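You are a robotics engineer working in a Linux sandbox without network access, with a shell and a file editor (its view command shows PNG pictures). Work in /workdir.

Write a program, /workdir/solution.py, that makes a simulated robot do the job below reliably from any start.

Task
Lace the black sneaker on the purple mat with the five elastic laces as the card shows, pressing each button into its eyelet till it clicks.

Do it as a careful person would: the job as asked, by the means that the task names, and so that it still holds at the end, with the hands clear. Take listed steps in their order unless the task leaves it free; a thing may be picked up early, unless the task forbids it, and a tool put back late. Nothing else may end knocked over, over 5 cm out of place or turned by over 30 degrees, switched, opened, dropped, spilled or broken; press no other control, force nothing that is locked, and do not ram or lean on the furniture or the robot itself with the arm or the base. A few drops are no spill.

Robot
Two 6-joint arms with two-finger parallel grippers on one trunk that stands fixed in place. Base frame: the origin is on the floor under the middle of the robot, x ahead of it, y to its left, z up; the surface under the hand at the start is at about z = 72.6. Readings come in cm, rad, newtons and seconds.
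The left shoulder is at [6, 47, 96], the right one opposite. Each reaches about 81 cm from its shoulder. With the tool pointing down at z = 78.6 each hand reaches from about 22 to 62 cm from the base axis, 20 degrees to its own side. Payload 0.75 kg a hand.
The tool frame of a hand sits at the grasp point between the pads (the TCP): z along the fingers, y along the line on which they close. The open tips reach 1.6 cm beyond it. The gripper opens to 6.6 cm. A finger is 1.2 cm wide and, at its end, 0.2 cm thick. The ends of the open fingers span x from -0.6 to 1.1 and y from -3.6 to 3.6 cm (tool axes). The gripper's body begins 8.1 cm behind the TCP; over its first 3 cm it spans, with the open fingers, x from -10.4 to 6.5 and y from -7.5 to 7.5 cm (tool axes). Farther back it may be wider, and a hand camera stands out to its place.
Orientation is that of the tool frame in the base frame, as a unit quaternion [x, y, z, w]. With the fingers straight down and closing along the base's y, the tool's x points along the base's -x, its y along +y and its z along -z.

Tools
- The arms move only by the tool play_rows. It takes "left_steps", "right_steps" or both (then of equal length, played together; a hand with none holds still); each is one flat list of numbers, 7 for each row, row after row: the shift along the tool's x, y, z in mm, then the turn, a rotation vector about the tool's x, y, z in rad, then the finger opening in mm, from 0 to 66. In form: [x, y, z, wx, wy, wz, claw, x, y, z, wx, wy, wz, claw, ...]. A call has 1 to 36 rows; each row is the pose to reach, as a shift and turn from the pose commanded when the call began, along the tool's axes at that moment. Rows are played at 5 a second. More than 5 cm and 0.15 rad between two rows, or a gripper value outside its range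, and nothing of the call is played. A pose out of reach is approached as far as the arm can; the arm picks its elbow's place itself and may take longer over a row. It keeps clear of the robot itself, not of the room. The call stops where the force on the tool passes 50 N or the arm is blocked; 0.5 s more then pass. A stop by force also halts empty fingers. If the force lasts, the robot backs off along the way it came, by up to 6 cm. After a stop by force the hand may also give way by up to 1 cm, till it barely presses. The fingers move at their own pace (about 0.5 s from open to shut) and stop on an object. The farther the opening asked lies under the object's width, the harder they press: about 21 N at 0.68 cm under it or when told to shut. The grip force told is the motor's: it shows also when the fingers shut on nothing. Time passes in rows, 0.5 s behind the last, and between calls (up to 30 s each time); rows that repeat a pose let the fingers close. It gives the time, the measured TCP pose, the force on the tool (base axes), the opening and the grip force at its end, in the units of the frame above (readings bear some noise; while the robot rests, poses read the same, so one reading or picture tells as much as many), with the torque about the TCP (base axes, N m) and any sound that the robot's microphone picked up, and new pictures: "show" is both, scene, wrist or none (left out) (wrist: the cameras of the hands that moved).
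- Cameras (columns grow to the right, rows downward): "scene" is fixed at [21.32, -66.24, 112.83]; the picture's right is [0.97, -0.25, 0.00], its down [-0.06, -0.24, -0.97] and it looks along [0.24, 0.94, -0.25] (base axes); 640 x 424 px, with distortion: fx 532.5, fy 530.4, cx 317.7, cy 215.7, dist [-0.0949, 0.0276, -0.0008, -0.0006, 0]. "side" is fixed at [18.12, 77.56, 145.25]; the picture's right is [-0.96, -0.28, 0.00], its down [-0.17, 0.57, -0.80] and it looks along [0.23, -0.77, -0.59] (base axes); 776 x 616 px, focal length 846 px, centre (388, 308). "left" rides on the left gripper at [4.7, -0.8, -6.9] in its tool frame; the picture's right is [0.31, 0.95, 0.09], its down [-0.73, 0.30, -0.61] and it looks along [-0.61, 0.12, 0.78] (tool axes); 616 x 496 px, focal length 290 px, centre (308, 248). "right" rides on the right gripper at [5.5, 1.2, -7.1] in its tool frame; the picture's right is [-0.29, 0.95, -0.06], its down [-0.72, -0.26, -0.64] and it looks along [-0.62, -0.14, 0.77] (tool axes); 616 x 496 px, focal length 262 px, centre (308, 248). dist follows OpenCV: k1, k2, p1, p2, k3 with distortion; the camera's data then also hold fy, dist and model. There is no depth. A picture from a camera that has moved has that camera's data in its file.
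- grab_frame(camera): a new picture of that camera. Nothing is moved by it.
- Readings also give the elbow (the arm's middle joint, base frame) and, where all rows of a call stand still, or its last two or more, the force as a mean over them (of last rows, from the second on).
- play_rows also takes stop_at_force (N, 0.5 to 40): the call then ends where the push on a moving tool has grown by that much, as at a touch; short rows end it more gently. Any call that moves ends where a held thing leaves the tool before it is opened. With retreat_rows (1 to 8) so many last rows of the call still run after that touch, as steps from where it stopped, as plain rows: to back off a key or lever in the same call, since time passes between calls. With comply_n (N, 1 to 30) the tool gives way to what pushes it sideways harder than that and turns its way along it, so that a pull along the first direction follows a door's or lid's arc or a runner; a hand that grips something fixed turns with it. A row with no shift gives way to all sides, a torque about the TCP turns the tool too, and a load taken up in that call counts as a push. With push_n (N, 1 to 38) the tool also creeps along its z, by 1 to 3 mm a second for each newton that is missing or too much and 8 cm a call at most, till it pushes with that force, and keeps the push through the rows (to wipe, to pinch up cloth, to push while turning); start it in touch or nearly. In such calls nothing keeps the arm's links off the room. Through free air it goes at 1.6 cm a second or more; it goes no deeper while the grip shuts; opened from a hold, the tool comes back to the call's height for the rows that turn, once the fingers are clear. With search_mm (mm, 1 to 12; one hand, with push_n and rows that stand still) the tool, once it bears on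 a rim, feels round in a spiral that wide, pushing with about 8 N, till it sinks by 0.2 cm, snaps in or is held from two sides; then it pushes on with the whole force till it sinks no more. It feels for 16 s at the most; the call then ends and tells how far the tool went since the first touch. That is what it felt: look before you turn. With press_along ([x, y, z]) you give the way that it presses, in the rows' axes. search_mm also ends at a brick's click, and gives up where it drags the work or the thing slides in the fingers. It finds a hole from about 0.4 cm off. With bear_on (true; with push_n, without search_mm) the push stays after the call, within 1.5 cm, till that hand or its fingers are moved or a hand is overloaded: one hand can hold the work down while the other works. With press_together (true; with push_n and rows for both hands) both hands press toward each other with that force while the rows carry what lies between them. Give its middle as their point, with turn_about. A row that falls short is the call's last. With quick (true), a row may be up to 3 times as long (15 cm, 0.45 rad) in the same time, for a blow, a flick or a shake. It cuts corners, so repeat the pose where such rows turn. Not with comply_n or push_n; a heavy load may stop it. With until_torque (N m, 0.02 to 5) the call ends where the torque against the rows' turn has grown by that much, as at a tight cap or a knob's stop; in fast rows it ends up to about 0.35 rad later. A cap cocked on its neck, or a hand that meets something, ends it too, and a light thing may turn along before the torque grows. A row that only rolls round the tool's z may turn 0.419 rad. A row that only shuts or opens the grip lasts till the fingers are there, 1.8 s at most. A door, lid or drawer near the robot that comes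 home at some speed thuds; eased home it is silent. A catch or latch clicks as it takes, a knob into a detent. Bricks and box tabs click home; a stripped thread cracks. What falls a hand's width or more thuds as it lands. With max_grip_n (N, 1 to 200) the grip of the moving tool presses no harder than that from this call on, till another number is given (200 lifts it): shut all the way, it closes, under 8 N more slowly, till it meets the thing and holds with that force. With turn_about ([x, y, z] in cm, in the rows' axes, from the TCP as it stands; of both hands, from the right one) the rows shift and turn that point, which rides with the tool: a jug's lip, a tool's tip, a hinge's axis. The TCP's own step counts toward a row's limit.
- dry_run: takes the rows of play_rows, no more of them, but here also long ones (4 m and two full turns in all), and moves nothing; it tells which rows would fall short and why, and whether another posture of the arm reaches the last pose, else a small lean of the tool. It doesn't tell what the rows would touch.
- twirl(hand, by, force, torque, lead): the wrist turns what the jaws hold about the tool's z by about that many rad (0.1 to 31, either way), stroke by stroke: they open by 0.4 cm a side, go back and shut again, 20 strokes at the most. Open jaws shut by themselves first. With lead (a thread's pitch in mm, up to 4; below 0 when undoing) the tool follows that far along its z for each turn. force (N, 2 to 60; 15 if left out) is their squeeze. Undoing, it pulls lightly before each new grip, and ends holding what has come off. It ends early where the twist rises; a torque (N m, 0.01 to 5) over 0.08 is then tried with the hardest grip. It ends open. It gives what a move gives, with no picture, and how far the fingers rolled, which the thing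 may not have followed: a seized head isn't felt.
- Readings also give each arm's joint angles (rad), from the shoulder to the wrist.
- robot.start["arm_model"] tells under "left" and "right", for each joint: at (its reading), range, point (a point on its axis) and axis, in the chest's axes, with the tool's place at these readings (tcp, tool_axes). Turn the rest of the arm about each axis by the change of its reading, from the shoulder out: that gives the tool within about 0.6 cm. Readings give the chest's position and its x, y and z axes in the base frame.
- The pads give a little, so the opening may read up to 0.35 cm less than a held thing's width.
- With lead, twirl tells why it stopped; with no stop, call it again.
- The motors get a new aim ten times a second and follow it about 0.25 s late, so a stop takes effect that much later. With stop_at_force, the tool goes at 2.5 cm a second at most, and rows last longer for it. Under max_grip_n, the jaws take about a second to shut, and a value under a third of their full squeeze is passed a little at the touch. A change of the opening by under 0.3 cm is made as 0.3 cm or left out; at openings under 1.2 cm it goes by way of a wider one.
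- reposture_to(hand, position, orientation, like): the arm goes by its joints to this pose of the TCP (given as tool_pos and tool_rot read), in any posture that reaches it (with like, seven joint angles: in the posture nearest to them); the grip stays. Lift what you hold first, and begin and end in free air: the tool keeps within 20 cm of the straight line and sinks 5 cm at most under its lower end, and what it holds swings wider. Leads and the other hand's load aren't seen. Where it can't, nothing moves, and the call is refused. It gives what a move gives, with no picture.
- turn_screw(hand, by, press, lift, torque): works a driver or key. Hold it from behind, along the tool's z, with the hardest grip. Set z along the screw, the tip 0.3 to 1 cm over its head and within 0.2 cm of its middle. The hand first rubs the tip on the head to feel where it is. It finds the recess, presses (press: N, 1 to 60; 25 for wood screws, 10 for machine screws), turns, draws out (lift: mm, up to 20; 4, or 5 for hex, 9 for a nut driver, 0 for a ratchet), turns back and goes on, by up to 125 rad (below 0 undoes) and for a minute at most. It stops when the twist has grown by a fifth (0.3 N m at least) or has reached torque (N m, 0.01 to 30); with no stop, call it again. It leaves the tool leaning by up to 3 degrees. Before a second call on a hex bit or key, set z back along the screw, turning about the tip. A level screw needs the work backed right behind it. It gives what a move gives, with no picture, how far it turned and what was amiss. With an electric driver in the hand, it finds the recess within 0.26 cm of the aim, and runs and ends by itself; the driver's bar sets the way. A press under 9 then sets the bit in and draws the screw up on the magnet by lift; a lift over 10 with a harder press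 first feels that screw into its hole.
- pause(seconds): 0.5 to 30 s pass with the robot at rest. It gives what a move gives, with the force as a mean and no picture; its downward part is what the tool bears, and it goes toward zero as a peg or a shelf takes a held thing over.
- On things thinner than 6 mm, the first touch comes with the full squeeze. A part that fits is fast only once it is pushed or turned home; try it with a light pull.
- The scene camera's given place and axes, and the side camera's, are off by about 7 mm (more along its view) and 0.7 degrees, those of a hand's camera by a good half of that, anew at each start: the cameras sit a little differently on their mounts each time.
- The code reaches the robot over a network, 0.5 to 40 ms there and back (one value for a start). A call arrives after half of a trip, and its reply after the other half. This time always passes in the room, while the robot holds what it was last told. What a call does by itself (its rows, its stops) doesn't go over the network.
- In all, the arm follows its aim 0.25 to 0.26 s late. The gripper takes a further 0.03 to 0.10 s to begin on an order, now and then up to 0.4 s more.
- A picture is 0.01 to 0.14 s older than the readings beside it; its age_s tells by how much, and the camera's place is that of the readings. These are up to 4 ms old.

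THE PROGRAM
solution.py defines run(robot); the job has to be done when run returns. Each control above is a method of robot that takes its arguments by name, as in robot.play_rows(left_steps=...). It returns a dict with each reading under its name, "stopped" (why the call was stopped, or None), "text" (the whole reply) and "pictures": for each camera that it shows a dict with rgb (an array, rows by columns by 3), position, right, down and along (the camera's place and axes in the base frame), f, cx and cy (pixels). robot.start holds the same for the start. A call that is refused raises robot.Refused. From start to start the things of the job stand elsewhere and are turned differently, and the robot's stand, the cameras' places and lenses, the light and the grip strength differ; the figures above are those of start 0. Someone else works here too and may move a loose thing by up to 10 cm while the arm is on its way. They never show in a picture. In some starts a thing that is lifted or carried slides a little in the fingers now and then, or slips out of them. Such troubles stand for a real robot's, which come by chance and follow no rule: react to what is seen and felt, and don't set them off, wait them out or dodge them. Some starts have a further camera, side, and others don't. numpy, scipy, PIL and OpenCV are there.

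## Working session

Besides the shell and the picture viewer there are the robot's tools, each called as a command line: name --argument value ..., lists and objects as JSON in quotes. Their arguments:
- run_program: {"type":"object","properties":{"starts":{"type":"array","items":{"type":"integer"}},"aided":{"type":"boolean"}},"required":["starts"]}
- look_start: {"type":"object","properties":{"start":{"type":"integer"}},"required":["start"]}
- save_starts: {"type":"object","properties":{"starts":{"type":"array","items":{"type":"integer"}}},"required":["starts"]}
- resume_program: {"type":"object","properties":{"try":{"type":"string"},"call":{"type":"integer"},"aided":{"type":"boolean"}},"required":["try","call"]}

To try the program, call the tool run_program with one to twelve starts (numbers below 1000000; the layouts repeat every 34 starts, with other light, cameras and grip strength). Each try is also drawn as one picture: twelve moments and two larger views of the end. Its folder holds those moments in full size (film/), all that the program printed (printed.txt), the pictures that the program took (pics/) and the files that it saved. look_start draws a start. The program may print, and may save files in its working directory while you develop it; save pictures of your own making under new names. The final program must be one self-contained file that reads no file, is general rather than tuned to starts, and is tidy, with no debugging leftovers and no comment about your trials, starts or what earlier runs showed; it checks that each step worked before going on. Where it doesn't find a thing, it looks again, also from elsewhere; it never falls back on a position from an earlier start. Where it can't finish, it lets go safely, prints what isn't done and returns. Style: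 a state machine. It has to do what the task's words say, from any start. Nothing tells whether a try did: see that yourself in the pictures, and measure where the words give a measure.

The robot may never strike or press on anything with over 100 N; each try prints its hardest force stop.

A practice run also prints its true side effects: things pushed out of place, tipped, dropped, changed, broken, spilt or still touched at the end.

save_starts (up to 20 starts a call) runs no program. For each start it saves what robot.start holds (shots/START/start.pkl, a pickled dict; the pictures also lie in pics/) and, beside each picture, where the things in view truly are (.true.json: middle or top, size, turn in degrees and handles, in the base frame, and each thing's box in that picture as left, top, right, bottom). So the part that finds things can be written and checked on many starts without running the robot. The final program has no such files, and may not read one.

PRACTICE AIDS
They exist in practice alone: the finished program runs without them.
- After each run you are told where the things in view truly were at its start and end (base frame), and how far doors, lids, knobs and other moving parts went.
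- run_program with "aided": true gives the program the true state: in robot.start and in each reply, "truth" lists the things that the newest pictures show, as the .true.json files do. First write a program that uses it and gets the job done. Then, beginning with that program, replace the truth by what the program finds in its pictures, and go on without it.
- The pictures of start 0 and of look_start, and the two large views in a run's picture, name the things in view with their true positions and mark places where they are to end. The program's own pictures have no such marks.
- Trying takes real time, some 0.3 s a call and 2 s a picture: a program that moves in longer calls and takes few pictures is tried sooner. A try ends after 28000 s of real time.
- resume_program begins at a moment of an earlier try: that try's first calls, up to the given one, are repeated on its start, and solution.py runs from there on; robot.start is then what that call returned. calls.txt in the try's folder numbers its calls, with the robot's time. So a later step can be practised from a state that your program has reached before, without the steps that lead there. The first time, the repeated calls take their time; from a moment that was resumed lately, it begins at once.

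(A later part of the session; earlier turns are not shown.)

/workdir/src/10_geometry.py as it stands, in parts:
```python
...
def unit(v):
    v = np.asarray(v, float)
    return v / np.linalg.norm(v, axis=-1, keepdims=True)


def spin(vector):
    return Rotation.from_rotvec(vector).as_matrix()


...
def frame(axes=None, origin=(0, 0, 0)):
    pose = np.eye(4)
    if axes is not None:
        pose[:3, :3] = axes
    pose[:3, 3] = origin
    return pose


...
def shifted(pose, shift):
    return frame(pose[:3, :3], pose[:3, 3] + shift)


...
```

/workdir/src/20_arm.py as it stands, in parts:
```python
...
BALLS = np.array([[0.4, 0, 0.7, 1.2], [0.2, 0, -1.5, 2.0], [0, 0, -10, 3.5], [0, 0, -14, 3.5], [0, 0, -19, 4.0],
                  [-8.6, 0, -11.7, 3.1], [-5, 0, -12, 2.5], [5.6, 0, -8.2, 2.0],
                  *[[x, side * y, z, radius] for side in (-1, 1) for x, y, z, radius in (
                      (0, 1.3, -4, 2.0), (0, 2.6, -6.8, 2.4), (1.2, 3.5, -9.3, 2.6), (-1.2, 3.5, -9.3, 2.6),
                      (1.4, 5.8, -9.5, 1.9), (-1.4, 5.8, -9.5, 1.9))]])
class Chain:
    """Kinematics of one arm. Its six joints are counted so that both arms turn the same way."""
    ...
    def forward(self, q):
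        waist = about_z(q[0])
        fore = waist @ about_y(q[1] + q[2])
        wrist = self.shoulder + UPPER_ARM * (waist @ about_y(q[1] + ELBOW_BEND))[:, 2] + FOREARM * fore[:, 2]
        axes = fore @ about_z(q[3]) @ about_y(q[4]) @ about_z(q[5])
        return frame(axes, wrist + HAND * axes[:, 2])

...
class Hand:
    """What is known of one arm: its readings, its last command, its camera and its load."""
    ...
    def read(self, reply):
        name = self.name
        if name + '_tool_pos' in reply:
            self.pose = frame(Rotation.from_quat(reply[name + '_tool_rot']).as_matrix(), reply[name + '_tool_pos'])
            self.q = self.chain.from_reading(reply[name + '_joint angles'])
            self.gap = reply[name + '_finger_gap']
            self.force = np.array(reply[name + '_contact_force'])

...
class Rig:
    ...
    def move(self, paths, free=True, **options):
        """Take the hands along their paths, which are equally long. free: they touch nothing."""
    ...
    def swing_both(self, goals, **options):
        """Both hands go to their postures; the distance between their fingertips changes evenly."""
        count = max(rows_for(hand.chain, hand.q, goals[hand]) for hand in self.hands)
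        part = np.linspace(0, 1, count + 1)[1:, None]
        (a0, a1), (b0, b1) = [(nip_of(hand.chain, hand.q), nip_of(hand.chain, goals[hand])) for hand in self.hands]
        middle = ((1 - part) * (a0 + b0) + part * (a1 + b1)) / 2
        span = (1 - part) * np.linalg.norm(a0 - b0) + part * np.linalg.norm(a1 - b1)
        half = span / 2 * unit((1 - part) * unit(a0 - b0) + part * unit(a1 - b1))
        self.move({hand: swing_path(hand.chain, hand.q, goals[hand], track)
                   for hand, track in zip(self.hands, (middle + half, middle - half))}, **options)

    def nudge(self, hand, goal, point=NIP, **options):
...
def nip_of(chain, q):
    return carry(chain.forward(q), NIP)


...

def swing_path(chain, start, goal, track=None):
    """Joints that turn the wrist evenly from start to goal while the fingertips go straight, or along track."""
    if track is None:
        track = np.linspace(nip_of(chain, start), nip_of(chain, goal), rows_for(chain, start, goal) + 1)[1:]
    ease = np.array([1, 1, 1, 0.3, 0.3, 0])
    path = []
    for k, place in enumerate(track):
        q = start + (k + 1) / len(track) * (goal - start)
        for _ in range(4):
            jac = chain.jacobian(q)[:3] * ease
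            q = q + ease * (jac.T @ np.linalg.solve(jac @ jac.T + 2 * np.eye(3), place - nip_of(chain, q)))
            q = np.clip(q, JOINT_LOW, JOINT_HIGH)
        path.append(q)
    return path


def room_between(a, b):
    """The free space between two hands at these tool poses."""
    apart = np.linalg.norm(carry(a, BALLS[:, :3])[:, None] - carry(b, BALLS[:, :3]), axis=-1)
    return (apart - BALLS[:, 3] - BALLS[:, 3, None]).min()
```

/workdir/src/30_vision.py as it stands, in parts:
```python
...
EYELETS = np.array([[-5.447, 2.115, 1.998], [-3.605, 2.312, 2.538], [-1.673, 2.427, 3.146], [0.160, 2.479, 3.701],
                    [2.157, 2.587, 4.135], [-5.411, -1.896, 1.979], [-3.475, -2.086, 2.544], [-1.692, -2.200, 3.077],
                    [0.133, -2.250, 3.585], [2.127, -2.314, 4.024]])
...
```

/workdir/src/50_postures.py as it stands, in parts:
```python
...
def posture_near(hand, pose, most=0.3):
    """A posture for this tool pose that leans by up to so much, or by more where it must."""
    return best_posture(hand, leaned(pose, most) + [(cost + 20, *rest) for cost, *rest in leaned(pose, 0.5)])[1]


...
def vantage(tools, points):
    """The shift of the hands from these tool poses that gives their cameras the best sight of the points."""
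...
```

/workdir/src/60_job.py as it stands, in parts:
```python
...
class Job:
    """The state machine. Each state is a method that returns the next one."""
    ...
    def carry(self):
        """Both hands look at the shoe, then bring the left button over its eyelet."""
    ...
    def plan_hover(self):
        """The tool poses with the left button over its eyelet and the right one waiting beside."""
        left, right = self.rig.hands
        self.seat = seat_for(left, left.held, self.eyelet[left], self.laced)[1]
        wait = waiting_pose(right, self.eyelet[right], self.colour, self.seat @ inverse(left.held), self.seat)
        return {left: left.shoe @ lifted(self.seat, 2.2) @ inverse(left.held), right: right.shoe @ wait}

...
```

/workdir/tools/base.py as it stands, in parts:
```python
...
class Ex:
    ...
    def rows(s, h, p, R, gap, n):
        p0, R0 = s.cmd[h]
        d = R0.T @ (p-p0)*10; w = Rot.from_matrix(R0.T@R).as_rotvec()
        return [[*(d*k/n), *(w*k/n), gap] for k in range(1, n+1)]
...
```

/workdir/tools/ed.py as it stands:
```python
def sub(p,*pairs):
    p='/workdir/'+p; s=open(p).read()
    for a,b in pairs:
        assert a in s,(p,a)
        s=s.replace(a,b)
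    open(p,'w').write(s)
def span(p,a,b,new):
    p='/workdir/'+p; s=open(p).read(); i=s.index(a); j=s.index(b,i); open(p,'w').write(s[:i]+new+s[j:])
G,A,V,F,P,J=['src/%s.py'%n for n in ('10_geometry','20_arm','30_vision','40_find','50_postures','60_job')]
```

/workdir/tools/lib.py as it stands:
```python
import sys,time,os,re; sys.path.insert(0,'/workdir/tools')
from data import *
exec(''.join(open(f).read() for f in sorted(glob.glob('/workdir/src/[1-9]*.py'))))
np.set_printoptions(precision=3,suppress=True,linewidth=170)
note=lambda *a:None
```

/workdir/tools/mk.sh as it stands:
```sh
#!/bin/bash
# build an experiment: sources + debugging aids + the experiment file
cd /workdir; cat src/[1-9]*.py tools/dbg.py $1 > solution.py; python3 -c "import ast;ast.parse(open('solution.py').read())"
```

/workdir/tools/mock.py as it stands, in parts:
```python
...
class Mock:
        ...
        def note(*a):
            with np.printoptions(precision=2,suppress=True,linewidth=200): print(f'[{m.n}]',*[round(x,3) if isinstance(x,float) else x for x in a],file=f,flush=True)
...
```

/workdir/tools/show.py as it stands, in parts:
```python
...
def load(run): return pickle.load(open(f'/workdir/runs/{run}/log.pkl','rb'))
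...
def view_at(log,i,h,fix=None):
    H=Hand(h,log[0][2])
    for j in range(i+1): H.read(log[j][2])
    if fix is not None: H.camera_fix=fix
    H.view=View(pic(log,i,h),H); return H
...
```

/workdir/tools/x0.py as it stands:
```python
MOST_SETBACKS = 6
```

```bash
cd /workdir && grep -n "room" tools/mock.py; cat > /tmp/t.py <<'EOF'
exec(open('/workdir/tools/show.py').read())
from collections import defaultdict
M=defaultdict(list)
for d in sorted(sum([glob.glob(f'/workdir/runs/{a}*') for a in sys.argv[1:]],[])):
    run=d.split('/')[-1]; log=load(run); S=pickle.load(open(d+'/states.pkl','rb'))
    H={h:Hand(h,log[0][2]) for h in('left','right')}; cmd={h:H[h].pose for h in H}
    for s,e in zip(S,S[1:]):
        for i in range(s[0]+1,e[0]+1):
            name,kw,rep=log[i]
            if name!='play_rows': continue
            n=max(len(kw.get(h+'_steps',[]))//7 for h in H); rows={}
            for h in H:
                rows[h]=[cmd[h]@frame(spin(r[3:6]),r[:3]/10) for r in np.reshape(kw[h+'_steps'],(-1,7))] if h+'_steps' in kw else [cmd[h]]*n
                cmd[h]=rows[h][-1]
            r=[room_between(a,b) for a,b in zip(rows['left'],rows['right'])]
            k=int(np.argmin(r)); a,b=rows['left'][k],rows['right'][k]
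            ap=np.linalg.norm(carry(a, BALLS[:, :3])[:, None] - carry(b, BALLS[:, :3]), axis=-1)- BALLS[:, 3] - BALLS[:, 3, None]
            if s[1] in('catch','carry','regrip'): M[s[1],i-e[0]].append((min(r),k/n,*np.unravel_index(ap.argmin(),ap.shape)))
for k in sorted(M):
    m=np.array(M[k]); print(k,len(m),np.percentile(m[:,0],[0,10,50]).round(1),m[m[:,0].argmin(),1:].round(1))
EOF
python3 /tmp/t.py 031_start7 031_start1 031_start94 031_start95 031_start97 031_start98 031_start99
```

```text
16:        s.room=s.sroom=99; s.stretch=0; s.heard=None; s.rng=np.random.default_rng(n)
77:            s.room=min(s.room,room_between(s.H['left'].pose,s.H['right'].pose)); s.sroom=min(s.sroom,*[shoe_room(H.pose,s.S) for H in s.H.values() if abs(carry(inverse(s.S),H.pose[:3,3])[1])<9]or[99])
93:        print(n,'calls',m.n,'t',round(m.time),'sat',getattr(m,'sat',[]),'room %.1f %.1f stretch %.2f cpu %.0f'%(m.room,m.sroom,m.stretch,time.time()-t))
('carry', -6) 1 [-0.4 -0.4 -0.4] [ 0.6 13.  18. ]
('carry', -5) 1 [1.8 1.8 1.8] [ 0.7 13.  18. ]
('carry', -4) 1 [2.4 2.4 2.4] [ 0.5 13.  18. ]
('carry', -3) 1 [2.6 2.6 2.6] [ 0. 13. 16.]
('carry', -2) 56 [-0.9  0.3  1.7] [ 0.6 13.  18. ]
('carry', -1) 56 [0.5 1.5 2.3] [ 0.5 13.  18. ]
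('carry', 0) 62 [0.  1.5 2.6] [ 0.5 13.  18. ]
('catch', -9) 3 [10.7 10.7 10.8] [0.9 0.  0. ]
('catch', -8) 19 [7.6 8.4 9.6] [0.9 0.  0. ]
('catch', -7) 44 [2.8 3.9 8.5] [0.6 0.  0. ]
('catch', -6) 62 [1.9 2.8 4.4] [0.3 0.  0. ]
('catch', -5) 62 [1.1 1.9 3.1] [0.3 0.  0. ]
('catch', -4) 62 [0.4 1.7 2.3] [0.3 0.  0. ]
('catch', -3) 62 [0.5 1.2 2.2] [0. 0. 0.]
('catch', -2) 62 [1.5 2.3 3.1] [0. 0. 0.]
('catch', -1) 62 [0.6 1.4 1.7] [0. 0. 0.]
('catch', 0) 62 [2.6 2.7 2.8] [0.7 0.  0. ]
('regrip', -3) 6 [0.2 1.3 2.5] [ 0.2 13.  18. ]
('regrip', -2) 6 [2.6 2.7 2.9] [0. 0. 0.]
('regrip', -1) 6 [4.1 4.1 4.4] [0. 0. 0.]
('regrip', 0) 6 [8.4 8.5 8.9] [0. 0. 0.]
```

```bash
cd /workdir && cat > /tmp/e.py <<'EOF'
exec(open('/workdir/tools/ed.py').read())
sub(A,("""        self.move({hand: swing_path(hand.chain, hand.q, goals[hand], track)
                   for hand, track in zip(self.hands, (middle + half, middle - half))}, **options)
""","""        choices = [{hand: swing_path(hand.chain, hand.q, goals[hand], middle + hand.side * half, hand.side * haste)
                    for hand in self.hands} for haste in (0, 0.9, -0.9)]
        note('swing', *[room_along(c) for c in choices], room_between(*[h.chain.forward(goals[h]) for h in self.hands]))
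        self.move(max(choices, key=lambda paths: min(room_along(paths), 2.0)), **options)
"""),
("""        \"\"\"Both hands go to their postures; the distance between their fingertips changes evenly.\"\"\"""",
"""        \"\"\"Both hands go to their postures, one turning sooner where they would come close.

        The distance between their fingertips changes evenly.
        \"\"\""""),
("""def swing_path(chain, start, goal, track=None):
    \"\"\"Joints that turn the wrist evenly from start to goal while the fingertips go straight, or along track.\"\"\"""",
"""def swing_path(chain, start, goal, track=None, haste=0.0):
    \"\"\"Joints that turn the wrist from start to goal, early or late by haste, while the fingertips go straight or along track.\"\"\""""),
("""    for k, place in enumerate(track):
        q = start + (k + 1) / len(track) * (goal - start)
""","""    for part, place in zip(np.linspace(0, 1, len(track) + 1)[1:], track):
        q = start + (part + haste * part * (1 - part)) * (goal - start)
"""),
("""def room_between(a, b):
    \"\"\"The free space between two hands at these tool poses.\"\"\"
    apart = np.linalg.norm(carry(a, BALLS[:, :3])[:, None] - carry(b, BALLS[:, :3]), axis=-1)
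    return (apart - BALLS[:, 3] - BALLS[:, 3, None]).min()""",
"""def room_between(a, b, balls=BALLS):
    \"\"\"The free space between two hands at these tool poses.\"\"\"
    apart = np.linalg.norm(carry(a, balls[:, :3])[:, None] - carry(b, balls[:, :3]), axis=-1)
    return (apart - balls[:, 3] - balls[:, 3, None]).min()


def room_along(paths):
    \"\"\"The least free space between the bodies of two hands on their paths.\"\"\"
    poses = [map(hand.chain.forward, path) for hand, path in paths.items()]
    return min(room_between(a, b, BALLS[2:]) for a, b in zip(*poses))"""))
EOF
python3 /tmp/e.py; tools/mk.sh tools/x0.py; sed -n 80,100p tools/mock.py; mkdir -p /tmp/m0 /tmp/m1; (cd /tmp/m0; python3 /workdir/tools/mock.py 0 | tail -1) ; ls /tmp/m0; grep -h swing /tmp/m0/debug.txt debug.txt /tmp/debug.txt 2>/dev/null| head -40
```

```text
            if e and i==count//2:
                if e in s.H:
                    if any(k==e for k,_ in s.btn.values()): s.drop(e); s.H[e].gap=0.13; stopped='slipped'; break
                else: T=getattr(s,e[0]); T[:3,3]+=eval(e[1:])
        return s.reply(rows if show=='wrist' else (),stopped)
if __name__=='__main__':
    ev={int(a.split('=')[0]):a.split('=')[1] for a in sys.argv[1:] if '=' in a}
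    for n in [int(a) for a in sys.argv[1:] if '=' not in a]:
        m=Mock(n,ev); f=open(f'/tmp/mock{n}.txt','w'); t=time.time()
        def note(*a):
            with np.printoptions(precision=2,suppress=True,linewidth=200): print(f'[{m.n}]',*[round(x,3) if isinstance(x,float) else x for x in a],file=f,flush=True)
        try: run(m)
        finally: grid([p['rgb'] for p in m.last.values()],2,'/workdir/view/m.png')
        print(n,'calls',m.n,'t',round(m.time),'sat',getattr(m,'sat',[]),'room %.1f %.1f stretch %.2f cpu %.0f'%(m.room,m.sroom,m.stretch,time.time()-t))
0 calls 207 t 440 sat [4, 8, 3, 9, 2, 6, 1, 7, 0, 5] room 0.9 2.8 stretch 1.39 cpu 45
```

```bash
cd /workdir && (python3 tools/mock.py 7 27 | grep calls) & (cd /workdir; python3 tools/mock.py 4 31 | grep calls); wait; for n in 0 7 27 4 31; do grep -h swing /tmp/mock$n.txt | awk '$3<2.0{printf "%s %.1f %.1f %.1f >%.1f; ",$1,$3,$4,$5,$6}'; echo; done
```

```text
7 calls 208 t 447 sat [4, 8, 3, 9, 2, 6, 1, 7, 0, 5] room 1.8 1.6 stretch 1.40 cpu 45
27 calls 208 t 442 sat [4, 8, 3, 9, 2, 6, 1, 7, 0, 5] room 1.3 1.7 stretch 1.41 cpu 47
4 calls 206 t 445 sat [4, 8, 3, 9, 2, 6, 1, 7, 0, 5] room 0.8 2.3 stretch 1.40 cpu 47
31 calls 209 t 448 sat [4, 8, 3, 9, 2, 6, 1, 7, 0, 5] room 0.6 2.8 stretch 1.40 cpu 47
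[140] 0.5 0.2 0.9 >1.9; [141] 2.0 2.0 1.8 >2.0; [179] 1.5 0.4 2.9 >2.5; 
[102] 1.5 0.9 2.1 >2.5; [141] 1.1 0.3 1.8 >2.9; [181] 1.8 0.4 3.6 >2.5; 
[102] 0.7 0.2 1.4 >2.3; [142] 0.3 -0.6 1.3 >2.9; [181] 1.0 -0.4 2.8 >2.6; 
[141] 0.3 -0.2 0.8 >2.0; [180] 1.0 -0.3 2.6 >2.5; 
[142] -0.1 -0.7 0.6 >2.0; [182] 0.7 -0.8 2.4 >2.6; 
```

```bash
cd /workdir && cat > tools/t_swing.py <<'EOF'
exec(open('/workdir/tools/show.py').read())
import os
C=[]
if not os.path.exists('/tmp/sw.pkl'):
  for d in sorted(sum([glob.glob(f'/workdir/runs/{a}*') for a in sys.argv[1:]],[])):
    run=d.split('/')[-1]; log=load(run); S=pickle.load(open(d+'/states.pkl','rb'))
    for s in S:
        if s[1]!='carry': continue
        _,job,_,hands=pickle.loads(s[2]); L=view_at(log,0,'left'); R=view_at(log,0,'right')
        for H,h in zip((L,R),hands): vars(H).update(h)
        J=Job.__new__(Job); J.rig=type('R',(),{'hands':(L,R)}); J.laced=job['laced']; J.colour=job['colour']; J.eyelet={L:job['eyelet']['@left'],R:job['eyelet']['@right']}
        tools=J.plan_hover(); shift=vantage(tools,carry(L.shoe,EYELETS))
        C.append((run,J.eyelet[L],L.q,R.q,*[posture_near(h,shifted(t,shift),0.1) for h,t in tools.items()],L.chain.shoulder,R.chain.shoulder))
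  pickle.dump(C,open('/tmp/sw.pkl','wb'))
C=pickle.load(open('/tmp/sw.pkl','rb')); T=[]
for run,k,a,b,ga,gb,sa,sb in C:
    A,B=Chain(sa,1),Chain(sb,0); n=12; part=np.linspace(0,1,n+1)[1:,None]
    a0,a1,b0,b1=nip_of(A,a),nip_of(A,ga),nip_of(B,b),nip_of(B,gb)
    middle = ((1 - part) * (a0 + b0) + part * (a1 + b1)) / 2
    span = (1 - part) * np.linalg.norm(a0 - b0) + part * np.linalg.norm(a1 - b1)
    half = span / 2 * unit((1 - part) * unit(a0 - b0) + part * unit(a1 - b1))
    PA={h:[A.forward(q) for q in swing_path(A,a,ga,middle+half,h)] for h in(0,1,-1)}; PB={h:[B.forward(q) for q in swing_path(B,b,gb,middle-half,h)] for h in(0,1,-1,2)}
    r=[min(room_between(x,y,BALLS[2:]) for x,y in zip(PA[i],PB[j])) for i in PA for j in PB]
    T.append([k,room_between(PA[0][-1],PB[0][-1]),*r])
    if r[0]<0.3: print(run[9:],k,np.array([room_between(x,y,BALLS[2:]) for x,y in zip(PA[0],PB[0])]).round(1),PA[0][-1][:3,[0,2]].T.round(1).ravel(),PB[0][-1][:3,[0,2]].T.round(1).ravel())
T=np.array(T)
for k in range(5): print(k,T[T[:,0]==k,1:].min(axis=0).round(1))
EOF
python3 tools/t_swing.py 031
```

```text
95 1 [ 3.7  2.8  2.1  1.4  1.   0.3 -0.2 -0.3 -0.   0.6  1.4  2.1] [-0.8 -0.2 -0.6  0.6 -0.1 -0.8] [-1.  -0.2  0.2 -0.3  0.5 -0.8]
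0 [ 1.6  0.5  1.8 -0.7  3.1 -0.2  1.  -1.3  2.1  1.2  2.6 -0.   3.3]
1 [ 1.8 -0.3  0.4 -1.   1.2 -0.5  0.3 -1.1  1.  -0.1  0.5 -0.7  1.2]
2 [ 1.2  0.4  1.  -0.1  1.2  0.5  1.1  0.   1.2  0.4  1.  -0.   1.2]
3 [2.  1.5 1.8 1.3 2.  1.7 2.  1.3 2.  1.4 1.6 1.2 1.9]
4 [2.6 2.2 2.4 1.9 2.5 2.4 2.6 2.1 2.6 2.2 2.2 2.  2.3]
```

```bash
cd /workdir && cat > /tmp/e.py <<'EOF'
exec(open('/workdir/tools/ed.py').read())
span(A,"        choices = [{hand: swing_path(","        self.move(max(choices","""        left, right = self.hands
        path = swing_path(left.chain, left.q, goals[left], middle + half)
        choices = [{left: path, right: swing_path(right.chain, right.q, goals[right], middle - half, haste)} for haste in (0, 1, 2)]
        note('swing', *[room_along(c) for c in choices])
""")
sub(A,("one turning sooner where","the right one turning sooner where"))
EOF
python3 /tmp/e.py; tools/mk.sh tools/x0.py; python3 tools/mock.py 31 | grep calls
```

```text
31 calls 208 t 448 sat [4, 8, 3, 9, 2, 6, 1, 7, 0, 5] room 1.2 2.8 stretch 1.40 cpu 42
```

run_program --starts '[115,116,117,130,136,137,139,141,142,144,146,148]'

```text
start 115: the program ran to its end; ended at 560 s after 283 calls; force stops 0; side effects: none; picture: runs/032_start115/film.png
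truly, at the start (base frame, cm): white elastic lace middle [44.3, 7.8, 74.5]; white lace button middle [44.5, 9.9, 74.2], turned -94.0 degrees; white lace button middle [44.2, 5.7, 74.2], turned -94.0 degrees; orange elastic lace middle [37.3, 8.3, 74.4]; orange lace button middle [37.5, 10.8, 74.2], turned -94.0 degrees; orange lace button middle [37.2, 5.7, 74.2], turned -94.0 degrees; orange elastic lace middle [47.8, 7.6, 74.4]; orange lace button middle [48.0, 10.1, 74.2], turned -94.0 degrees; orange lace button middle [47.6, 5.0, 74.2], turned -94.0 degrees; blue elastic lace middle [51.3, 7.3, 74.4]; blue lace button middle [51.5, 10.0, 74.2], turned -94.0 degrees; blue lace button middle [51.1, 4.6, 74.2], turned -94.0 degrees; blue elastic lace middle [40.8, 8.0, 74.4]; blue lace button middle [41.0, 10.8, 74.2], turned -94.0 degrees; blue lace button middle [40.6, 5.3, 74.2], turned -94.0 degrees; lasted sneaker middle [45.7, -11.3, 77.7], turned 174.0 degrees
truly, at the end (base frame, cm): white elastic lace middle [40.4, -10.8, 80.0]; white lace button middle [40.7, -8.8, 79.9], turned -109.0 degrees; white lace button middle [40.2, -12.9, 79.9], turned 95.0 degrees; orange elastic lace middle [43.3, -11.1, 80.8]; orange lace button middle [44.5, -8.9, 81.0], turned -113.0 degrees; orange lace button middle [42.1, -13.3, 80.5], turned 20.0 degrees; orange elastic lace middle [43.2, -11.3, 81.0]; orange lace button middle [42.5, -8.8, 80.4], turned -98.0 degrees; orange lace button middle [43.9, -13.7, 81.0], turned 15.0 degrees; blue elastic lace middle [46.9, -11.7, 82.0]; blue lace button middle [46.3, -9.0, 81.6], turned -80.0 degrees; blue lace button middle [47.7, -14.3, 81.9], turned 42.0 degrees; blue elastic lace middle [47.0, -11.5, 81.9];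 blue lace button middle [48.3, -9.1, 82.0], turned -81.0 degrees; blue lace button middle [45.7, -14.0, 81.4], turned 70.0 degrees; yellow duster middle [33.3, -33.6, 72.5], its own corners [[45.0, -47.7, 72.5], [47.5, -22.1, 72.5], [21.7, -19.6, 72.5], [19.4, -45.1, 72.5]], 99% lying open
All ten buttons have clicked and are seen in their eyelets.

start 116: the program ran to its end; ended at 607 s after 304 calls; force stops 0; side effects: none; picture: runs/032_start116/film.png
truly, at the start (base frame, cm): white elastic lace middle [38.7, 15.8, 75.8]; white lace button middle [38.1, 17.9, 75.6], turned -75.0 degrees; white lace button middle [39.2, 13.8, 75.6], turned -75.0 degrees; orange elastic lace middle [31.9, 14.0, 75.8]; orange lace button middle [31.2, 16.5, 75.6], turned -75.0 degrees; orange lace button middle [32.5, 11.6, 75.6], turned -75.0 degrees; orange elastic lace middle [42.0, 16.7, 75.8]; orange lace button middle [41.4, 19.2, 75.6], turned -75.0 degrees; orange lace button middle [42.7, 14.3, 75.6], turned -75.0 degrees; blue elastic lace middle [45.4, 17.6, 75.8]; blue lace button middle [44.7, 20.2, 75.6], turned -75.0 degrees; blue lace button middle [46.1, 15.0, 75.6], turned -75.0 degrees; blue elastic lace middle [35.3, 14.9, 75.8]; blue lace button middle [34.6, 17.6, 75.6], turned -75.0 degrees; blue lace button middle [36.0, 12.3, 75.6], turned -75.0 degrees; lasted sneaker middle [46.6, 0.1, 79.1], turned -170.0 degrees
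truly, at the end (base frame, cm): white elastic lace middle [41.3, -1.2, 81.3]; white lace button middle [41.1, 0.8, 81.2], turned -81.0 degrees; white lace button middle [41.6, -3.2, 81.2], turned -8.0 degrees; orange elastic lace middle [44.2, -0.8, 82.1]; orange lace button middle [44.8, 1.6, 82.3], turned -73.0 degrees; orange lace button middle [43.6, -3.2, 81.7], turned 9.0 degrees; orange elastic lace middle [44.0, -1.0, 82.3]; orange lace button middle [42.9, 1.3, 81.7], turned -70.0 degrees; orange lace button middle [45.3, -3.1, 82.3], turned -5.0 degrees; blue elastic lace middle [47.8, -0.5, 83.4]; blue lace button middle [46.6, 1.9, 82.9], turned -60.0 degrees; blue lace button middle [49.2, -2.9, 83.2], turned 29.0 degrees; blue elastic lace middle [47.9, -0.4, 83.2]; blue lace button middle [48.6, 2.3, 83.3], turned -45.0 degrees; blue lace button middle [47.2, -3.0, 82.9], turned 58.0 degrees; lace block middle [38.8, 16.5, 74.5], turned -77.0 degrees
All ten buttons have clicked; those in eyelets [8] could not be made out.

start 117: the program ran to its end; ended at 584 s after 275 calls; force stops 0; side effects: none; picture: runs/032_start117/film.png
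truly, at the start (base frame, cm): white elastic lace middle [42.4, 8.6, 74.7]; white lace button middle [42.9, 10.6, 74.5], turned -105.0 degrees; white lace button middle [41.9, 6.5, 74.5], turned -105.0 degrees; orange elastic lace middle [35.6, 10.3, 74.7]; orange lace button middle [36.3, 12.8, 74.5], turned -105.0 degrees; orange lace button middle [35.0, 7.9, 74.5], turned -105.0 degrees; orange elastic lace middle [45.8, 7.7, 74.7]; orange lace button middle [46.4, 10.1, 74.5], turned -105.0 degrees; orange lace button middle [45.1, 5.2, 74.5], turned -105.0 degrees; blue elastic lace middle [49.2, 6.8, 74.7]; blue lace button middle [49.9, 9.4, 74.5], turned -105.0 degrees; blue lace button middle [48.5, 4.2, 74.5], turned -105.0 degrees; blue elastic lace middle [39.0, 9.5, 74.7]; blue lace button middle [39.7, 12.1, 74.5], turned -105.0 degrees; blue lace button middle [38.3, 6.8, 74.5], turned -105.0 degrees; lace block middle [42.4, 8.6, 73.4], turned -105.0 degrees
truly, at the end (base frame, cm): white elastic lace middle [37.9, -7.6, 80.2]; white lace button middle [38.3, -5.6, 80.1], turned -114.0 degrees; white lace button middle [37.6, -9.6, 80.1], turned 8.0 degrees; orange elastic lace middle [40.8, -7.9, 81.0]; orange lace button middle [42.1, -5.8, 81.2], turned -100.0 degrees; orange lace button middle [39.5, -10.1, 80.6], turned -10.0 degrees; orange elastic lace middle [40.6, -8.1, 81.2]; orange lace button middle [40.2, -5.6, 80.6], turned -98.0 degrees; orange lace button middle [41.2, -10.5, 81.2], turned 23.0 degrees; blue elastic lace middle [44.4, -8.8, 82.2]; blue lace button middle [43.9, -6.1, 81.7], turned -77.0 degrees; blue lace button middle [45.0, -11.4, 82.1], turned 88.0 degrees; blue elastic lace middle [44.5, -8.6, 82.1];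 blue lace button middle [45.9, -6.3, 82.2], turned 131.0 degrees; blue lace button middle [43.1, -11.0, 81.7], turned 119.0 degrees; yellow duster middle [35.3, -30.8, 72.7], its own corners [[45.5, -45.9, 72.7], [50.5, -20.7, 72.7], [25.1, -15.6, 72.7], [20.2, -40.8, 72.7]], 99% lying open
All ten buttons have clicked and are seen in their eyelets.

start 130: the program ran to its end; ended at 561 s after 264 calls; force stops 0; side effects: none; picture: runs/032_start130/film.png
truly, at the start (base frame, cm): white elastic lace middle [34.0, 11.4, 75.3]; white lace button middle [34.3, 13.5, 75.1], turned -96.0 degrees; white lace button middle [33.8, 9.4, 75.1], turned -96.0 degrees; orange elastic lace middle [27.1, 12.2, 75.3]; orange lace button middle [27.3, 14.7, 75.1], turned -96.0 degrees; orange lace button middle [26.8, 9.7, 75.1], turned -96.0 degrees; orange elastic lace middle [37.5, 11.1, 75.3]; orange lace button middle [37.8, 13.6, 75.1], turned -96.0 degrees; orange lace button middle [37.2, 8.5, 75.1], turned -96.0 degrees; blue elastic lace middle [41.0, 10.7, 75.3]; blue lace button middle [41.3, 13.4, 75.1], turned -96.0 degrees; blue lace button middle [40.7, 8.0, 75.1], turned -96.0 degrees; blue elastic lace middle [30.5, 11.8, 75.3]; blue lace button middle [30.8, 14.5, 75.1], turned -96.0 degrees; blue lace button middle [30.2, 9.1, 75.1], turned -96.0 degrees; lasted sneaker middle [40.0, -7.8, 78.6], turned 174.0 degrees
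truly, at the end (base frame, cm): white elastic lace middle [34.5, -7.5, 80.8]; white lace button middle [34.7, -5.5, 80.7], turned -89.0 degrees; white lace button middle [34.4, -9.6, 80.7], turned -48.0 degrees; orange elastic lace middle [37.4, -7.7, 81.7]; orange lace button middle [38.5, -5.5, 81.8], turned -23.0 degrees; orange lace button middle [36.3, -9.9, 81.2], turned -48.0 degrees; orange elastic lace middle [37.3, -7.8, 81.8]; orange lace button middle [36.6, -5.4, 81.3], turned -92.0 degrees; orange lace button middle [38.1, -10.2, 81.8], turned 0.0 degrees; blue elastic lace middle [41.0, -8.2, 82.8]; blue lace button middle [40.4, -5.6, 82.4], turned -81.0 degrees; blue lace button middle [41.9, -10.8, 82.7], turned -12.0 degrees; blue elastic lace middle [41.2, -8.0, 82.7]; blue lace button middle [42.4, -5.6, 82.8], turned -108.0 degrees; blue lace button middle [39.9, -10.5, 82.3], turned -3.0 degrees; yellow duster middle [32.6, -31.4, 73.3], its own corners [[44.2, -45.5, 73.4], [46.9, -19.9, 73.3], [21.1, -17.3, 73.3], [18.6, -42.8, 73.3]], 99% lying open
All ten buttons have clicked and are seen in their eyelets.

start 136: the program ran to its end; ended at 577 s after 263 calls; force stops 0; side effects: none; picture: runs/032_start136/film.png
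truly, at the start (base frame, cm): white elastic lace middle [51.5, 21.3, 74.7]; white lace button middle [51.2, 23.4, 74.5], turned -80.0 degrees; white lace button middle [51.9, 19.2, 74.5], turned -80.0 degrees; orange elastic lace middle [44.6, 20.1, 74.7]; orange lace button middle [44.2, 22.6, 74.5], turned -80.0 degrees; orange lace button middle [45.1, 17.6, 74.5], turned -80.0 degrees; orange elastic lace middle [55.0, 21.9, 74.7]; orange lace button middle [54.6, 24.4, 74.5], turned -80.0 degrees; orange lace button middle [55.4, 19.4, 74.5], turned -80.0 degrees; blue elastic lace middle [58.4, 22.5, 74.7]; blue lace button middle [58.0, 25.1, 74.5], turned -80.0 degrees; blue lace button middle [58.9, 19.8, 74.5], turned -80.0 degrees; blue elastic lace middle [48.1, 20.7, 74.7]; blue lace button middle [47.6, 23.4, 74.5], turned -80.0 degrees; blue lace button middle [48.5, 18.0, 74.5], turned -80.0 degrees; lasted sneaker middle [44.9, 2.5, 77.9], turned -178.0 degrees
truly, at the end (base frame, cm): white elastic lace middle [39.6, 1.9, 80.2]; white lace button middle [39.5, 4.0, 80.1], turned -83.0 degrees; white lace button middle [39.7, -0.1, 80.1], turned 27.0 degrees; orange elastic lace middle [42.4, 2.1, 81.1]; orange lace button middle [43.3, 4.5, 81.2], turned -87.0 degrees; orange lace button middle [41.6, -0.3, 80.7], turned 152.0 degrees; orange elastic lace middle [42.3, 2.0, 81.2]; orange lace button middle [41.4, 4.3, 80.7], turned -78.0 degrees; orange lace button middle [43.4, -0.3, 81.2], turned 1.0 degrees; blue elastic lace middle [46.1, 2.1, 82.2]; blue lace button middle [45.1, 4.6, 81.7], turned -33.0 degrees; blue lace button middle [47.3, -0.3, 82.1], turned 1.0 degrees; blue elastic lace middle [46.2, 2.3, 82.0]; blue lace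 button middle [47.1, 4.8, 82.2], turned -41.0 degrees; blue lace button middle [45.3, -0.3, 81.7], turned 72.0 degrees; yellow duster middle [39.8, -23.3, 72.7], its own corners [[54.4, -34.3, 72.7], [51.0, -8.8, 72.7], [25.3, -12.3, 72.7], [28.9, -37.7, 72.7]], 99% lying open
All ten buttons have clicked and are seen in their eyelets.

start 137: the program ran to its end; ended at 628 s after 300 calls; force stops 0; side effects: none; picture: runs/032_start137/film.png
truly, at the start (base frame, cm): white elastic lace middle [51.6, 9.8, 74.2]; white lace button middle [51.9, 11.9, 74.0], turned -99.0 degrees; white lace button middle [51.3, 7.7, 74.0], turned -99.0 degrees; orange elastic lace middle [44.7, 10.9, 74.2]; orange lace button middle [45.0, 13.4, 74.0], turned -99.0 degrees; orange lace button middle [44.3, 8.3, 74.0], turned -99.0 degrees; orange elastic lace middle [55.0, 9.3, 74.2]; orange lace button middle [55.4, 11.8, 74.0], turned -99.0 degrees; orange lace button middle [54.7, 6.8, 74.0], turned -99.0 degrees; blue elastic lace middle [58.5, 8.8, 74.2]; blue lace button middle [58.9, 11.4, 74.0], turned -99.0 degrees; blue lace button middle [58.1, 6.1, 74.0], turned -99.0 degrees; blue elastic lace middle [48.1, 10.3, 74.2]; blue lace button middle [48.5, 13.0, 74.0], turned -99.0 degrees; blue lace button middle [47.7, 7.7, 74.0], turned -99.0 degrees; lasted sneaker middle [41.0, -5.9, 77.5], turned 174.0 degrees
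truly, at the end (base frame, cm): white elastic lace middle [36.6, -6.8, 79.7]; white lace button middle [36.8, -4.8, 79.6], turned -83.0 degrees; white lace button middle [36.5, -8.9, 79.6], turned 53.0 degrees; orange elastic lace middle [39.5, -7.0, 80.6]; orange lace button middle [40.6, -4.8, 80.7], turned -107.0 degrees; orange lace button middle [38.4, -9.3, 80.2], turned -14.0 degrees; orange elastic lace middle [39.4, -7.2, 80.7]; orange lace button middle [38.7, -4.8, 80.1], turned -85.0 degrees; orange lace button middle [40.2, -9.6, 80.7], turned 3.0 degrees; blue elastic lace middle [43.2, -7.5, 81.7]; blue lace button middle [42.5, -4.9, 81.3], turned -52.0 degrees; blue lace button middle [44.0, -10.1, 81.6], turned 13.0 degrees; blue elastic lace middle [43.2, -7.3, 81.5]; blue lace button middle [44.5, -4.9, 81.7], turned -46.0 degrees; blue lace button middle [42.0, -9.8, 81.2], turned 69.0 degrees; yellow duster middle [32.4, -30.6, 72.2], its own corners [[44.2, -44.6, 72.2], [46.4, -18.9, 72.2], [20.6, -16.7, 72.2], [18.5, -42.3, 72.2]], 99% lying open
catch: the hanging button is not in sight
catch: the hanging button is not in sight
All ten buttons have clicked and are seen in their eyelets.

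start 139: the program ran to its end; ended at 582 s after 285 calls; force stops 0; side effects: none; picture: runs/032_start139/film.png
truly, at the start (base frame, cm): white elastic lace middle [51.1, 1.4, 75.2]; white lace button middle [51.2, 3.5, 75.0], turned -92.0 degrees; white lace button middle [51.0, -0.7, 75.0], turned -92.0 degrees; orange elastic lace middle [44.1, 1.7, 75.2]; orange lace button middle [44.2, 4.2, 75.0], turned -92.0 degrees; orange lace button middle [44.0, -0.9, 75.0], turned -92.0 degrees; orange elastic lace middle [54.6, 1.3, 75.2]; orange lace button middle [54.7, 3.8, 75.0], turned -92.0 degrees; orange lace button middle [54.5, -1.3, 75.0], turned -92.0 degrees; blue elastic lace middle [58.1, 1.1, 75.1]; blue lace button middle [58.2, 3.8, 75.0], turned -92.0 degrees; blue lace button middle [58.0, -1.6, 75.0], turned -92.0 degrees; blue elastic lace middle [47.6, 1.6, 75.1]; blue lace button middle [47.7, 4.3, 75.0], turned -92.0 degrees; blue lace button middle [47.5, -1.2, 75.0], turned -92.0 degrees; lasted sneaker middle [40.4, -13.3, 78.4], turned 176.0 degrees
truly, at the end (base frame, cm): white elastic lace middle [35.1, -13.5, 80.7]; white lace button middle [35.2, -11.5, 80.6], turned -83.0 degrees; white lace button middle [35.1, -15.6, 80.6], turned -30.0 degrees; orange elastic lace middle [37.9, -13.6, 81.5]; orange lace button middle [39.0, -11.3, 81.7], turned -95.0 degrees; orange lace button middle [37.0, -15.9, 81.1], turned -55.0 degrees; orange elastic lace middle [37.8, -13.8, 81.7]; orange lace button middle [37.1, -11.4, 81.1], turned -74.0 degrees; orange lace button middle [38.7, -16.1, 81.6], turned -11.0 degrees; blue elastic lace middle [41.6, -13.9, 82.7]; blue lace button middle [40.9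, -11.3, 82.3], turned -67.0 degrees; blue lace button middle [42.6, -16.5, 82.5], turned -1.0 degrees; blue elastic lace middle [41.7, -13.8, 82.5]; blue lace button middle [42.9, -11.3, 82.6], turned -50.0 degrees; blue lace button middle [40.6, -16.3, 82.1], turned 11.0 degrees; lasted sneaker middle [40.7, -13.8, 78.4], turned 177.0 degrees
All ten buttons have clicked and are seen in their eyelets.

start 141: the program ran to its end; ended at 669 s after 343 calls; force stops 0; side effects: none; picture: runs/032_start141/film.png
truly, at the start (base frame, cm): white elastic lace middle [33.2, 16.0, 74.3]; white lace button middle [32.9, 18.1, 74.1], turned -83.0 degrees; white lace button middle [33.4, 14.0, 74.1], turned -83.0 degrees; orange elastic lace middle [26.2, 15.2, 74.3]; orange lace button middle [25.9, 17.7, 74.1], turned -83.0 degrees; orange lace button middle [26.5, 12.7, 74.1], turned -83.0 degrees; orange elastic lace middle [36.7, 16.5, 74.3]; orange lace button middle [36.4, 19.0, 74.1], turned -83.0 degrees; orange lace button middle [37.0, 13.9, 74.1], turned -83.0 degrees; blue elastic lace middle [40.1, 16.9, 74.2]; blue lace button middle [39.8, 19.6, 74.1], turned -83.0 degrees; blue lace button middle [40.5, 14.2, 74.1], turned -83.0 degrees; blue elastic lace middle [29.7, 15.6, 74.2]; blue lace button middle [29.4, 18.3, 74.1], turned -83.0 degrees; blue lace button middle [30.0, 12.9, 74.1], turned -83.0 degrees; lasted sneaker middle [44.4, -0.4, 77.5], turned -175.0 degrees
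truly, at the end (base frame, cm): white elastic lace middle [39.6, -1.5, 79.7]; white lace button middle [39.4, 0.6, 79.6], turned -79.0 degrees; white lace button middle [39.8, -3.5, 79.7], turned 15.0 degrees; orange elastic lace middle [42.4, -1.1, 80.6]; orange lace button middle [43.1, 1.3, 80.8], turned 31.0 degrees; orange lace button middle [41.7, -3.5, 80.2], turned 22.0 degrees; orange elastic lace middle [42.3, -1.3, 80.8]; orange lace button middle [41.2, 0.9, 80.2], turned -78.0 degrees; orange lace button middle [43.5, -3.5, 80.8], turned -11.0 degrees; blue elastic lace middle [46.1, -1.0, 81.8]; blue lace button middle [45.0, 1.5, 81.3], turned -60.0 degrees; blue lace button middle [47.4, -3.4, 81.7], turned 9.0 degrees; blue elastic lace middle [46.2, -0.8, 81.6]; blue lace button middle [46.9, 1.8, 81.7], turned 44.0 degrees; blue lace button middle [45.4, -3.4, 81.2], turned 98.0 degrees; yellow duster middle [37.2, -26.2, 72.3], its own corners [[51.1, -38.0, 72.3], [49.1, -12.3, 72.3], [23.2, -14.4, 72.3], [25.4, -40.0, 72.3]], 99% lying open
All ten buttons have clicked and are seen in their eyelets.

start 142: the program ran to its end; ended at 568 s after 274 calls; force stops 0; side effects: none; picture: runs/032_start142/film.png
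truly, at the start (base frame, cm): white elastic lace middle [42.7, 4.6, 74.3]; white lace button middle [42.6, 6.7, 74.0], turned -88.0 degrees; white lace button middle [42.8, 2.5, 74.0], turned -88.0 degrees; orange elastic lace middle [35.7, 4.4, 74.2]; orange lace button middle [35.6, 6.9, 74.0], turned -88.0 degrees; orange lace button middle [35.8, 1.8, 74.0], turned -88.0 degrees; orange elastic lace middle [46.2, 4.7, 74.2]; orange lace button middle [46.1, 7.3, 74.0], turned -88.0 degrees; orange lace button middle [46.3, 2.2, 74.0], turned -88.0 degrees; blue elastic lace middle [49.7, 4.9, 74.2]; blue lace button middle [49.6, 7.6, 74.0], turned -88.0 degrees; blue lace button middle [49.8, 2.2, 74.0], turned -88.0 degrees; blue elastic lace middle [39.2, 4.5, 74.2]; blue lace button middle [39.1, 7.2, 74.0], turned -88.0 degrees; blue lace button middle [39.3, 1.8, 74.0], turned -88.0 degrees; lasted sneaker middle [43.1, -11.4, 77.5], turned -180.0 degrees
truly, at the end (base frame, cm): white elastic lace middle [37.8, -11.7, 79.7]; white lace button middle [37.8, -9.7, 79.6], turned -98.0 degrees; white lace button middle [37.8, -13.8, 79.6], turned 23.0 degrees; orange elastic lace middle [40.6, -11.6, 80.6]; orange lace button middle [41.5, -9.3, 80.8], turned -91.0 degrees; orange lace button middle [39.8, -14.0, 80.2], turned 1.0 degrees; orange elastic lace middle [40.5, -11.8, 80.7]; orange lace button middle [39.6, -9.5, 80.2], turned -90.0 degrees; orange lace button middle [41.6, -14.1, 80.7], turned -18.0 degrees; blue elastic lace middle [44.3, -11.8, 81.8]; blue lace button middle [43.4, -9.2, 81.3], turned -62.0 degrees; blue lace button middle [45.4, -14.3, 81.7], turned -7.0 degrees; blue elastic lace middle [44.4, -11.6, 81.7]; blue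 lace button middle [45.4, -9.1, 81.7], turned -49.0 degrees; blue lace button middle [43.4, -14.2, 81.3], turned 47.0 degrees; lasted sneaker middle [43.4, -11.7, 77.5], turned -179.0 degrees
All ten buttons have clicked; those in eyelets [8] could not be made out.

start 144: the program ran to its end; ended at 588 s after 261 calls; force stops 0; side effects: none; picture: runs/032_start144/film.png
truly, at the start (base frame, cm): white elastic lace middle [35.2, 12.4, 74.9]; white lace button middle [35.0, 14.5, 74.7], turned -85.0 degrees; white lace button middle [35.4, 10.3, 74.7], turned -85.0 degrees; orange elastic lace middle [28.2, 11.8, 74.9]; orange lace button middle [28.0, 14.3, 74.7], turned -85.0 degrees; orange lace button middle [28.4, 9.3, 74.7], turned -85.0 degrees; orange elastic lace middle [38.7, 12.7, 74.9]; orange lace button middle [38.4, 15.3, 74.7], turned -85.0 degrees; orange lace button middle [38.9, 10.2, 74.7], turned -85.0 degrees; blue elastic lace middle [42.1, 13.0, 74.9]; blue lace button middle [41.9, 15.7, 74.7], turned -85.0 degrees; blue lace button middle [42.4, 10.3, 74.7], turned -85.0 degrees; blue elastic lace middle [31.7, 12.1, 74.9]; blue lace button middle [31.4, 14.8, 74.7], turned -85.0 degrees; blue lace button middle [31.9, 9.4, 74.7], turned -85.0 degrees; lasted sneaker middle [41.7, -4.6, 78.2], turned 175.0 degrees
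truly, at the end (base frame, cm): white elastic lace middle [36.3, -4.5, 80.4]; white lace button middle [36.5, -2.4, 80.3], turned -83.0 degrees; white lace button middle [36.1, -6.5, 80.3], turned -9.0 degrees; orange elastic lace middle [39.1, -4.6, 81.3]; orange lace button middle [40.3, -2.4, 81.4], turned 4.0 degrees; orange lace button middle [38.1, -6.9, 80.9], turned -14.0 degrees; orange elastic lace middle [39.0, -4.8, 81.5]; orange lace button middle [38.3, -2.3, 81.0], turned -90.0 degrees; orange lace button middle [39.8, -7.1, 81.4], turned 3.0 degrees; blue elastic lace middle [42.8, -5.1, 82.4]; blue lace button middle [42.1, -2.5, 82.0], turned -62.0 degrees; blue lace button middle [43.6, -7.6, 82.3], turned 33.0 degrees; blue elastic lace middle [42.9, -4.9, 82.3]; blue lace button middle [44.1, -2.5, 82.4], turned 158.0 degrees; blue lace button middle [41.7, -7.4, 81.9], turned -9.0 degrees; yellow duster middle [33.9, -29.1, 72.9], its own corners [[46.5, -42.4, 73.0], [47.3, -16.6, 72.9], [21.4, -15.8, 72.9], [20.7, -41.5, 72.9]], 99% lying open
All ten buttons have clicked and are seen in their eyelets.

start 146: the program ran to its end; ended at 568 s after 254 calls; force stops 0; side effects: none; picture: runs/032_start146/film.png
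truly, at the start (base frame, cm): white elastic lace middle [38.6, 10.4, 74.8]; white lace button middle [38.7, 12.5, 74.5], turned -93.0 degrees; white lace button middle [38.5, 8.3, 74.5], turned -93.0 degrees; orange elastic lace middle [31.6, 10.7, 74.7]; orange lace button middle [31.7, 13.3, 74.5], turned -93.0 degrees; orange lace button middle [31.5, 8.2, 74.5], turned -93.0 degrees; orange elastic lace middle [42.1, 10.2, 74.7]; orange lace button middle [42.2, 12.8, 74.5], turned -93.0 degrees; orange lace button middle [42.0, 7.7, 74.5], turned -93.0 degrees; blue elastic lace middle [45.6, 10.1, 74.7]; blue lace button middle [45.7, 12.8, 74.5], turned -93.0 degrees; blue lace button middle [45.5, 7.4, 74.5], turned -93.0 degrees; blue elastic lace middle [35.1, 10.6, 74.7]; blue lace button middle [35.2, 13.3, 74.5], turned -93.0 degrees; blue lace button middle [35.0, 7.9, 74.5], turned -93.0 degrees; lasted sneaker middle [41.1, -6.0, 78.0], turned 179.0 degrees
truly, at the end (base frame, cm): white elastic lace middle [35.8, -6.3, 80.3]; white lace button middle [35.9, -4.3, 80.1], turned -93.0 degrees; white lace button middle [35.9, -8.3, 80.1], turned 45.0 degrees; orange elastic lace middle [38.7, -6.2, 81.1]; orange lace button middle [39.7, -3.9, 81.3], turned -99.0 degrees; orange lace button middle [37.8, -8.6, 80.8], turned 25.0 degrees; orange elastic lace middle [38.6, -6.4, 81.2]; orange lace button middle [37.8, -4.1, 80.7], turned -85.0 degrees; orange lace button middle [39.6, -8.7, 81.2], turned 12.0 degrees; blue elastic lace middle [42.4, -6.5, 82.3]; blue lace button middle [41.5, -3.9, 81.8], turned -59.0 degrees; blue lace button middle [43.4, -9.0, 82.2], turned 58.0 degrees; blue elastic lace middle [42.5, -6.3, 82.1]; blue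 lace button middle [43.5, -3.8, 82.2], turned -54.0 degrees; blue lace button middle [41.4, -8.9, 81.8], turned 88.0 degrees; yellow duster middle [35.0, -30.3, 72.8], its own corners [[47.4, -43.7, 72.8], [48.6, -18.0, 72.8], [22.7, -16.8, 72.8], [21.6, -42.4, 72.8]], 99% lying open
All ten buttons have clicked and are seen in their eyelets.

start 148: the program ran to its end; ended at 634 s after 310 calls; force stops 0; side effects: none; picture: runs/032_start148/film.png
truly, at the start (base frame, cm): white elastic lace middle [33.7, 18.8, 74.9]; white lace button middle [33.0, 20.8, 74.7], turned -72.0 degrees; white lace button middle [34.3, 16.8, 74.7], turned -72.0 degrees; orange elastic lace middle [27.0, 16.6, 74.9]; orange lace button middle [26.2, 19.0, 74.7], turned -72.0 degrees; orange lace button middle [27.8, 14.2, 74.7], turned -72.0 degrees; orange elastic lace middle [37.0, 19.9, 74.9]; orange lace button middle [36.2, 22.3, 74.7], turned -72.0 degrees; orange lace button middle [37.8, 17.5, 74.7], turned -72.0 degrees; blue elastic lace middle [40.3, 21.0, 74.9]; blue lace button middle [39.5, 23.6, 74.7], turned -72.0 degrees; blue lace button middle [41.2, 18.4, 74.7], turned -72.0 degrees; blue elastic lace middle [30.3, 17.7, 74.9]; blue lace button middle [29.5, 20.3, 74.7], turned -72.0 degrees; blue lace button middle [31.2, 15.1, 74.7], turned -72.0 degrees; lasted sneaker middle [39.8, 3.4, 78.2], turned -165.0 degrees
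truly, at the end (base frame, cm): white elastic lace middle [35.1, 1.4, 80.4]; white lace button middle [34.5, 3.3, 80.3], turned -70.0 degrees; white lace button middle [35.7, -0.6, 80.3], turned 35.0 degrees; orange elastic lace middle [37.8, 2.2, 81.2]; orange lace button middle [38.1, 4.7, 81.4], turned 69.0 degrees; orange lace button middle [37.6, -0.2, 80.8], turned 11.0 degrees; orange elastic lace middle [37.8, 2.0, 81.4]; orange lace button middle [36.3, 4.0, 80.8], turned -68.0 degrees; orange lace button middle [39.4, 0.1, 81.4], turned -8.0 degrees; blue elastic lace middle [41.4, 3.1, 82.4]; blue lace button middle [39.9, 5.3, 81.9], turned -57.0 degrees; blue lace button middle [43.1, 1.0, 82.3], turned 41.0 degrees; blue elastic lace middle [41.5, 3.2, 82.3]; blue lace button middle [41.7, 6.0, 82.4], turned 78.0 degrees; blue lace button middle [41.2, 0.5, 81.9], turned 98.0 degrees; lace block middle [34.1, 19.1, 73.6], turned -73.0 degrees
All ten buttons have clicked and are seen in their eyelets.
```

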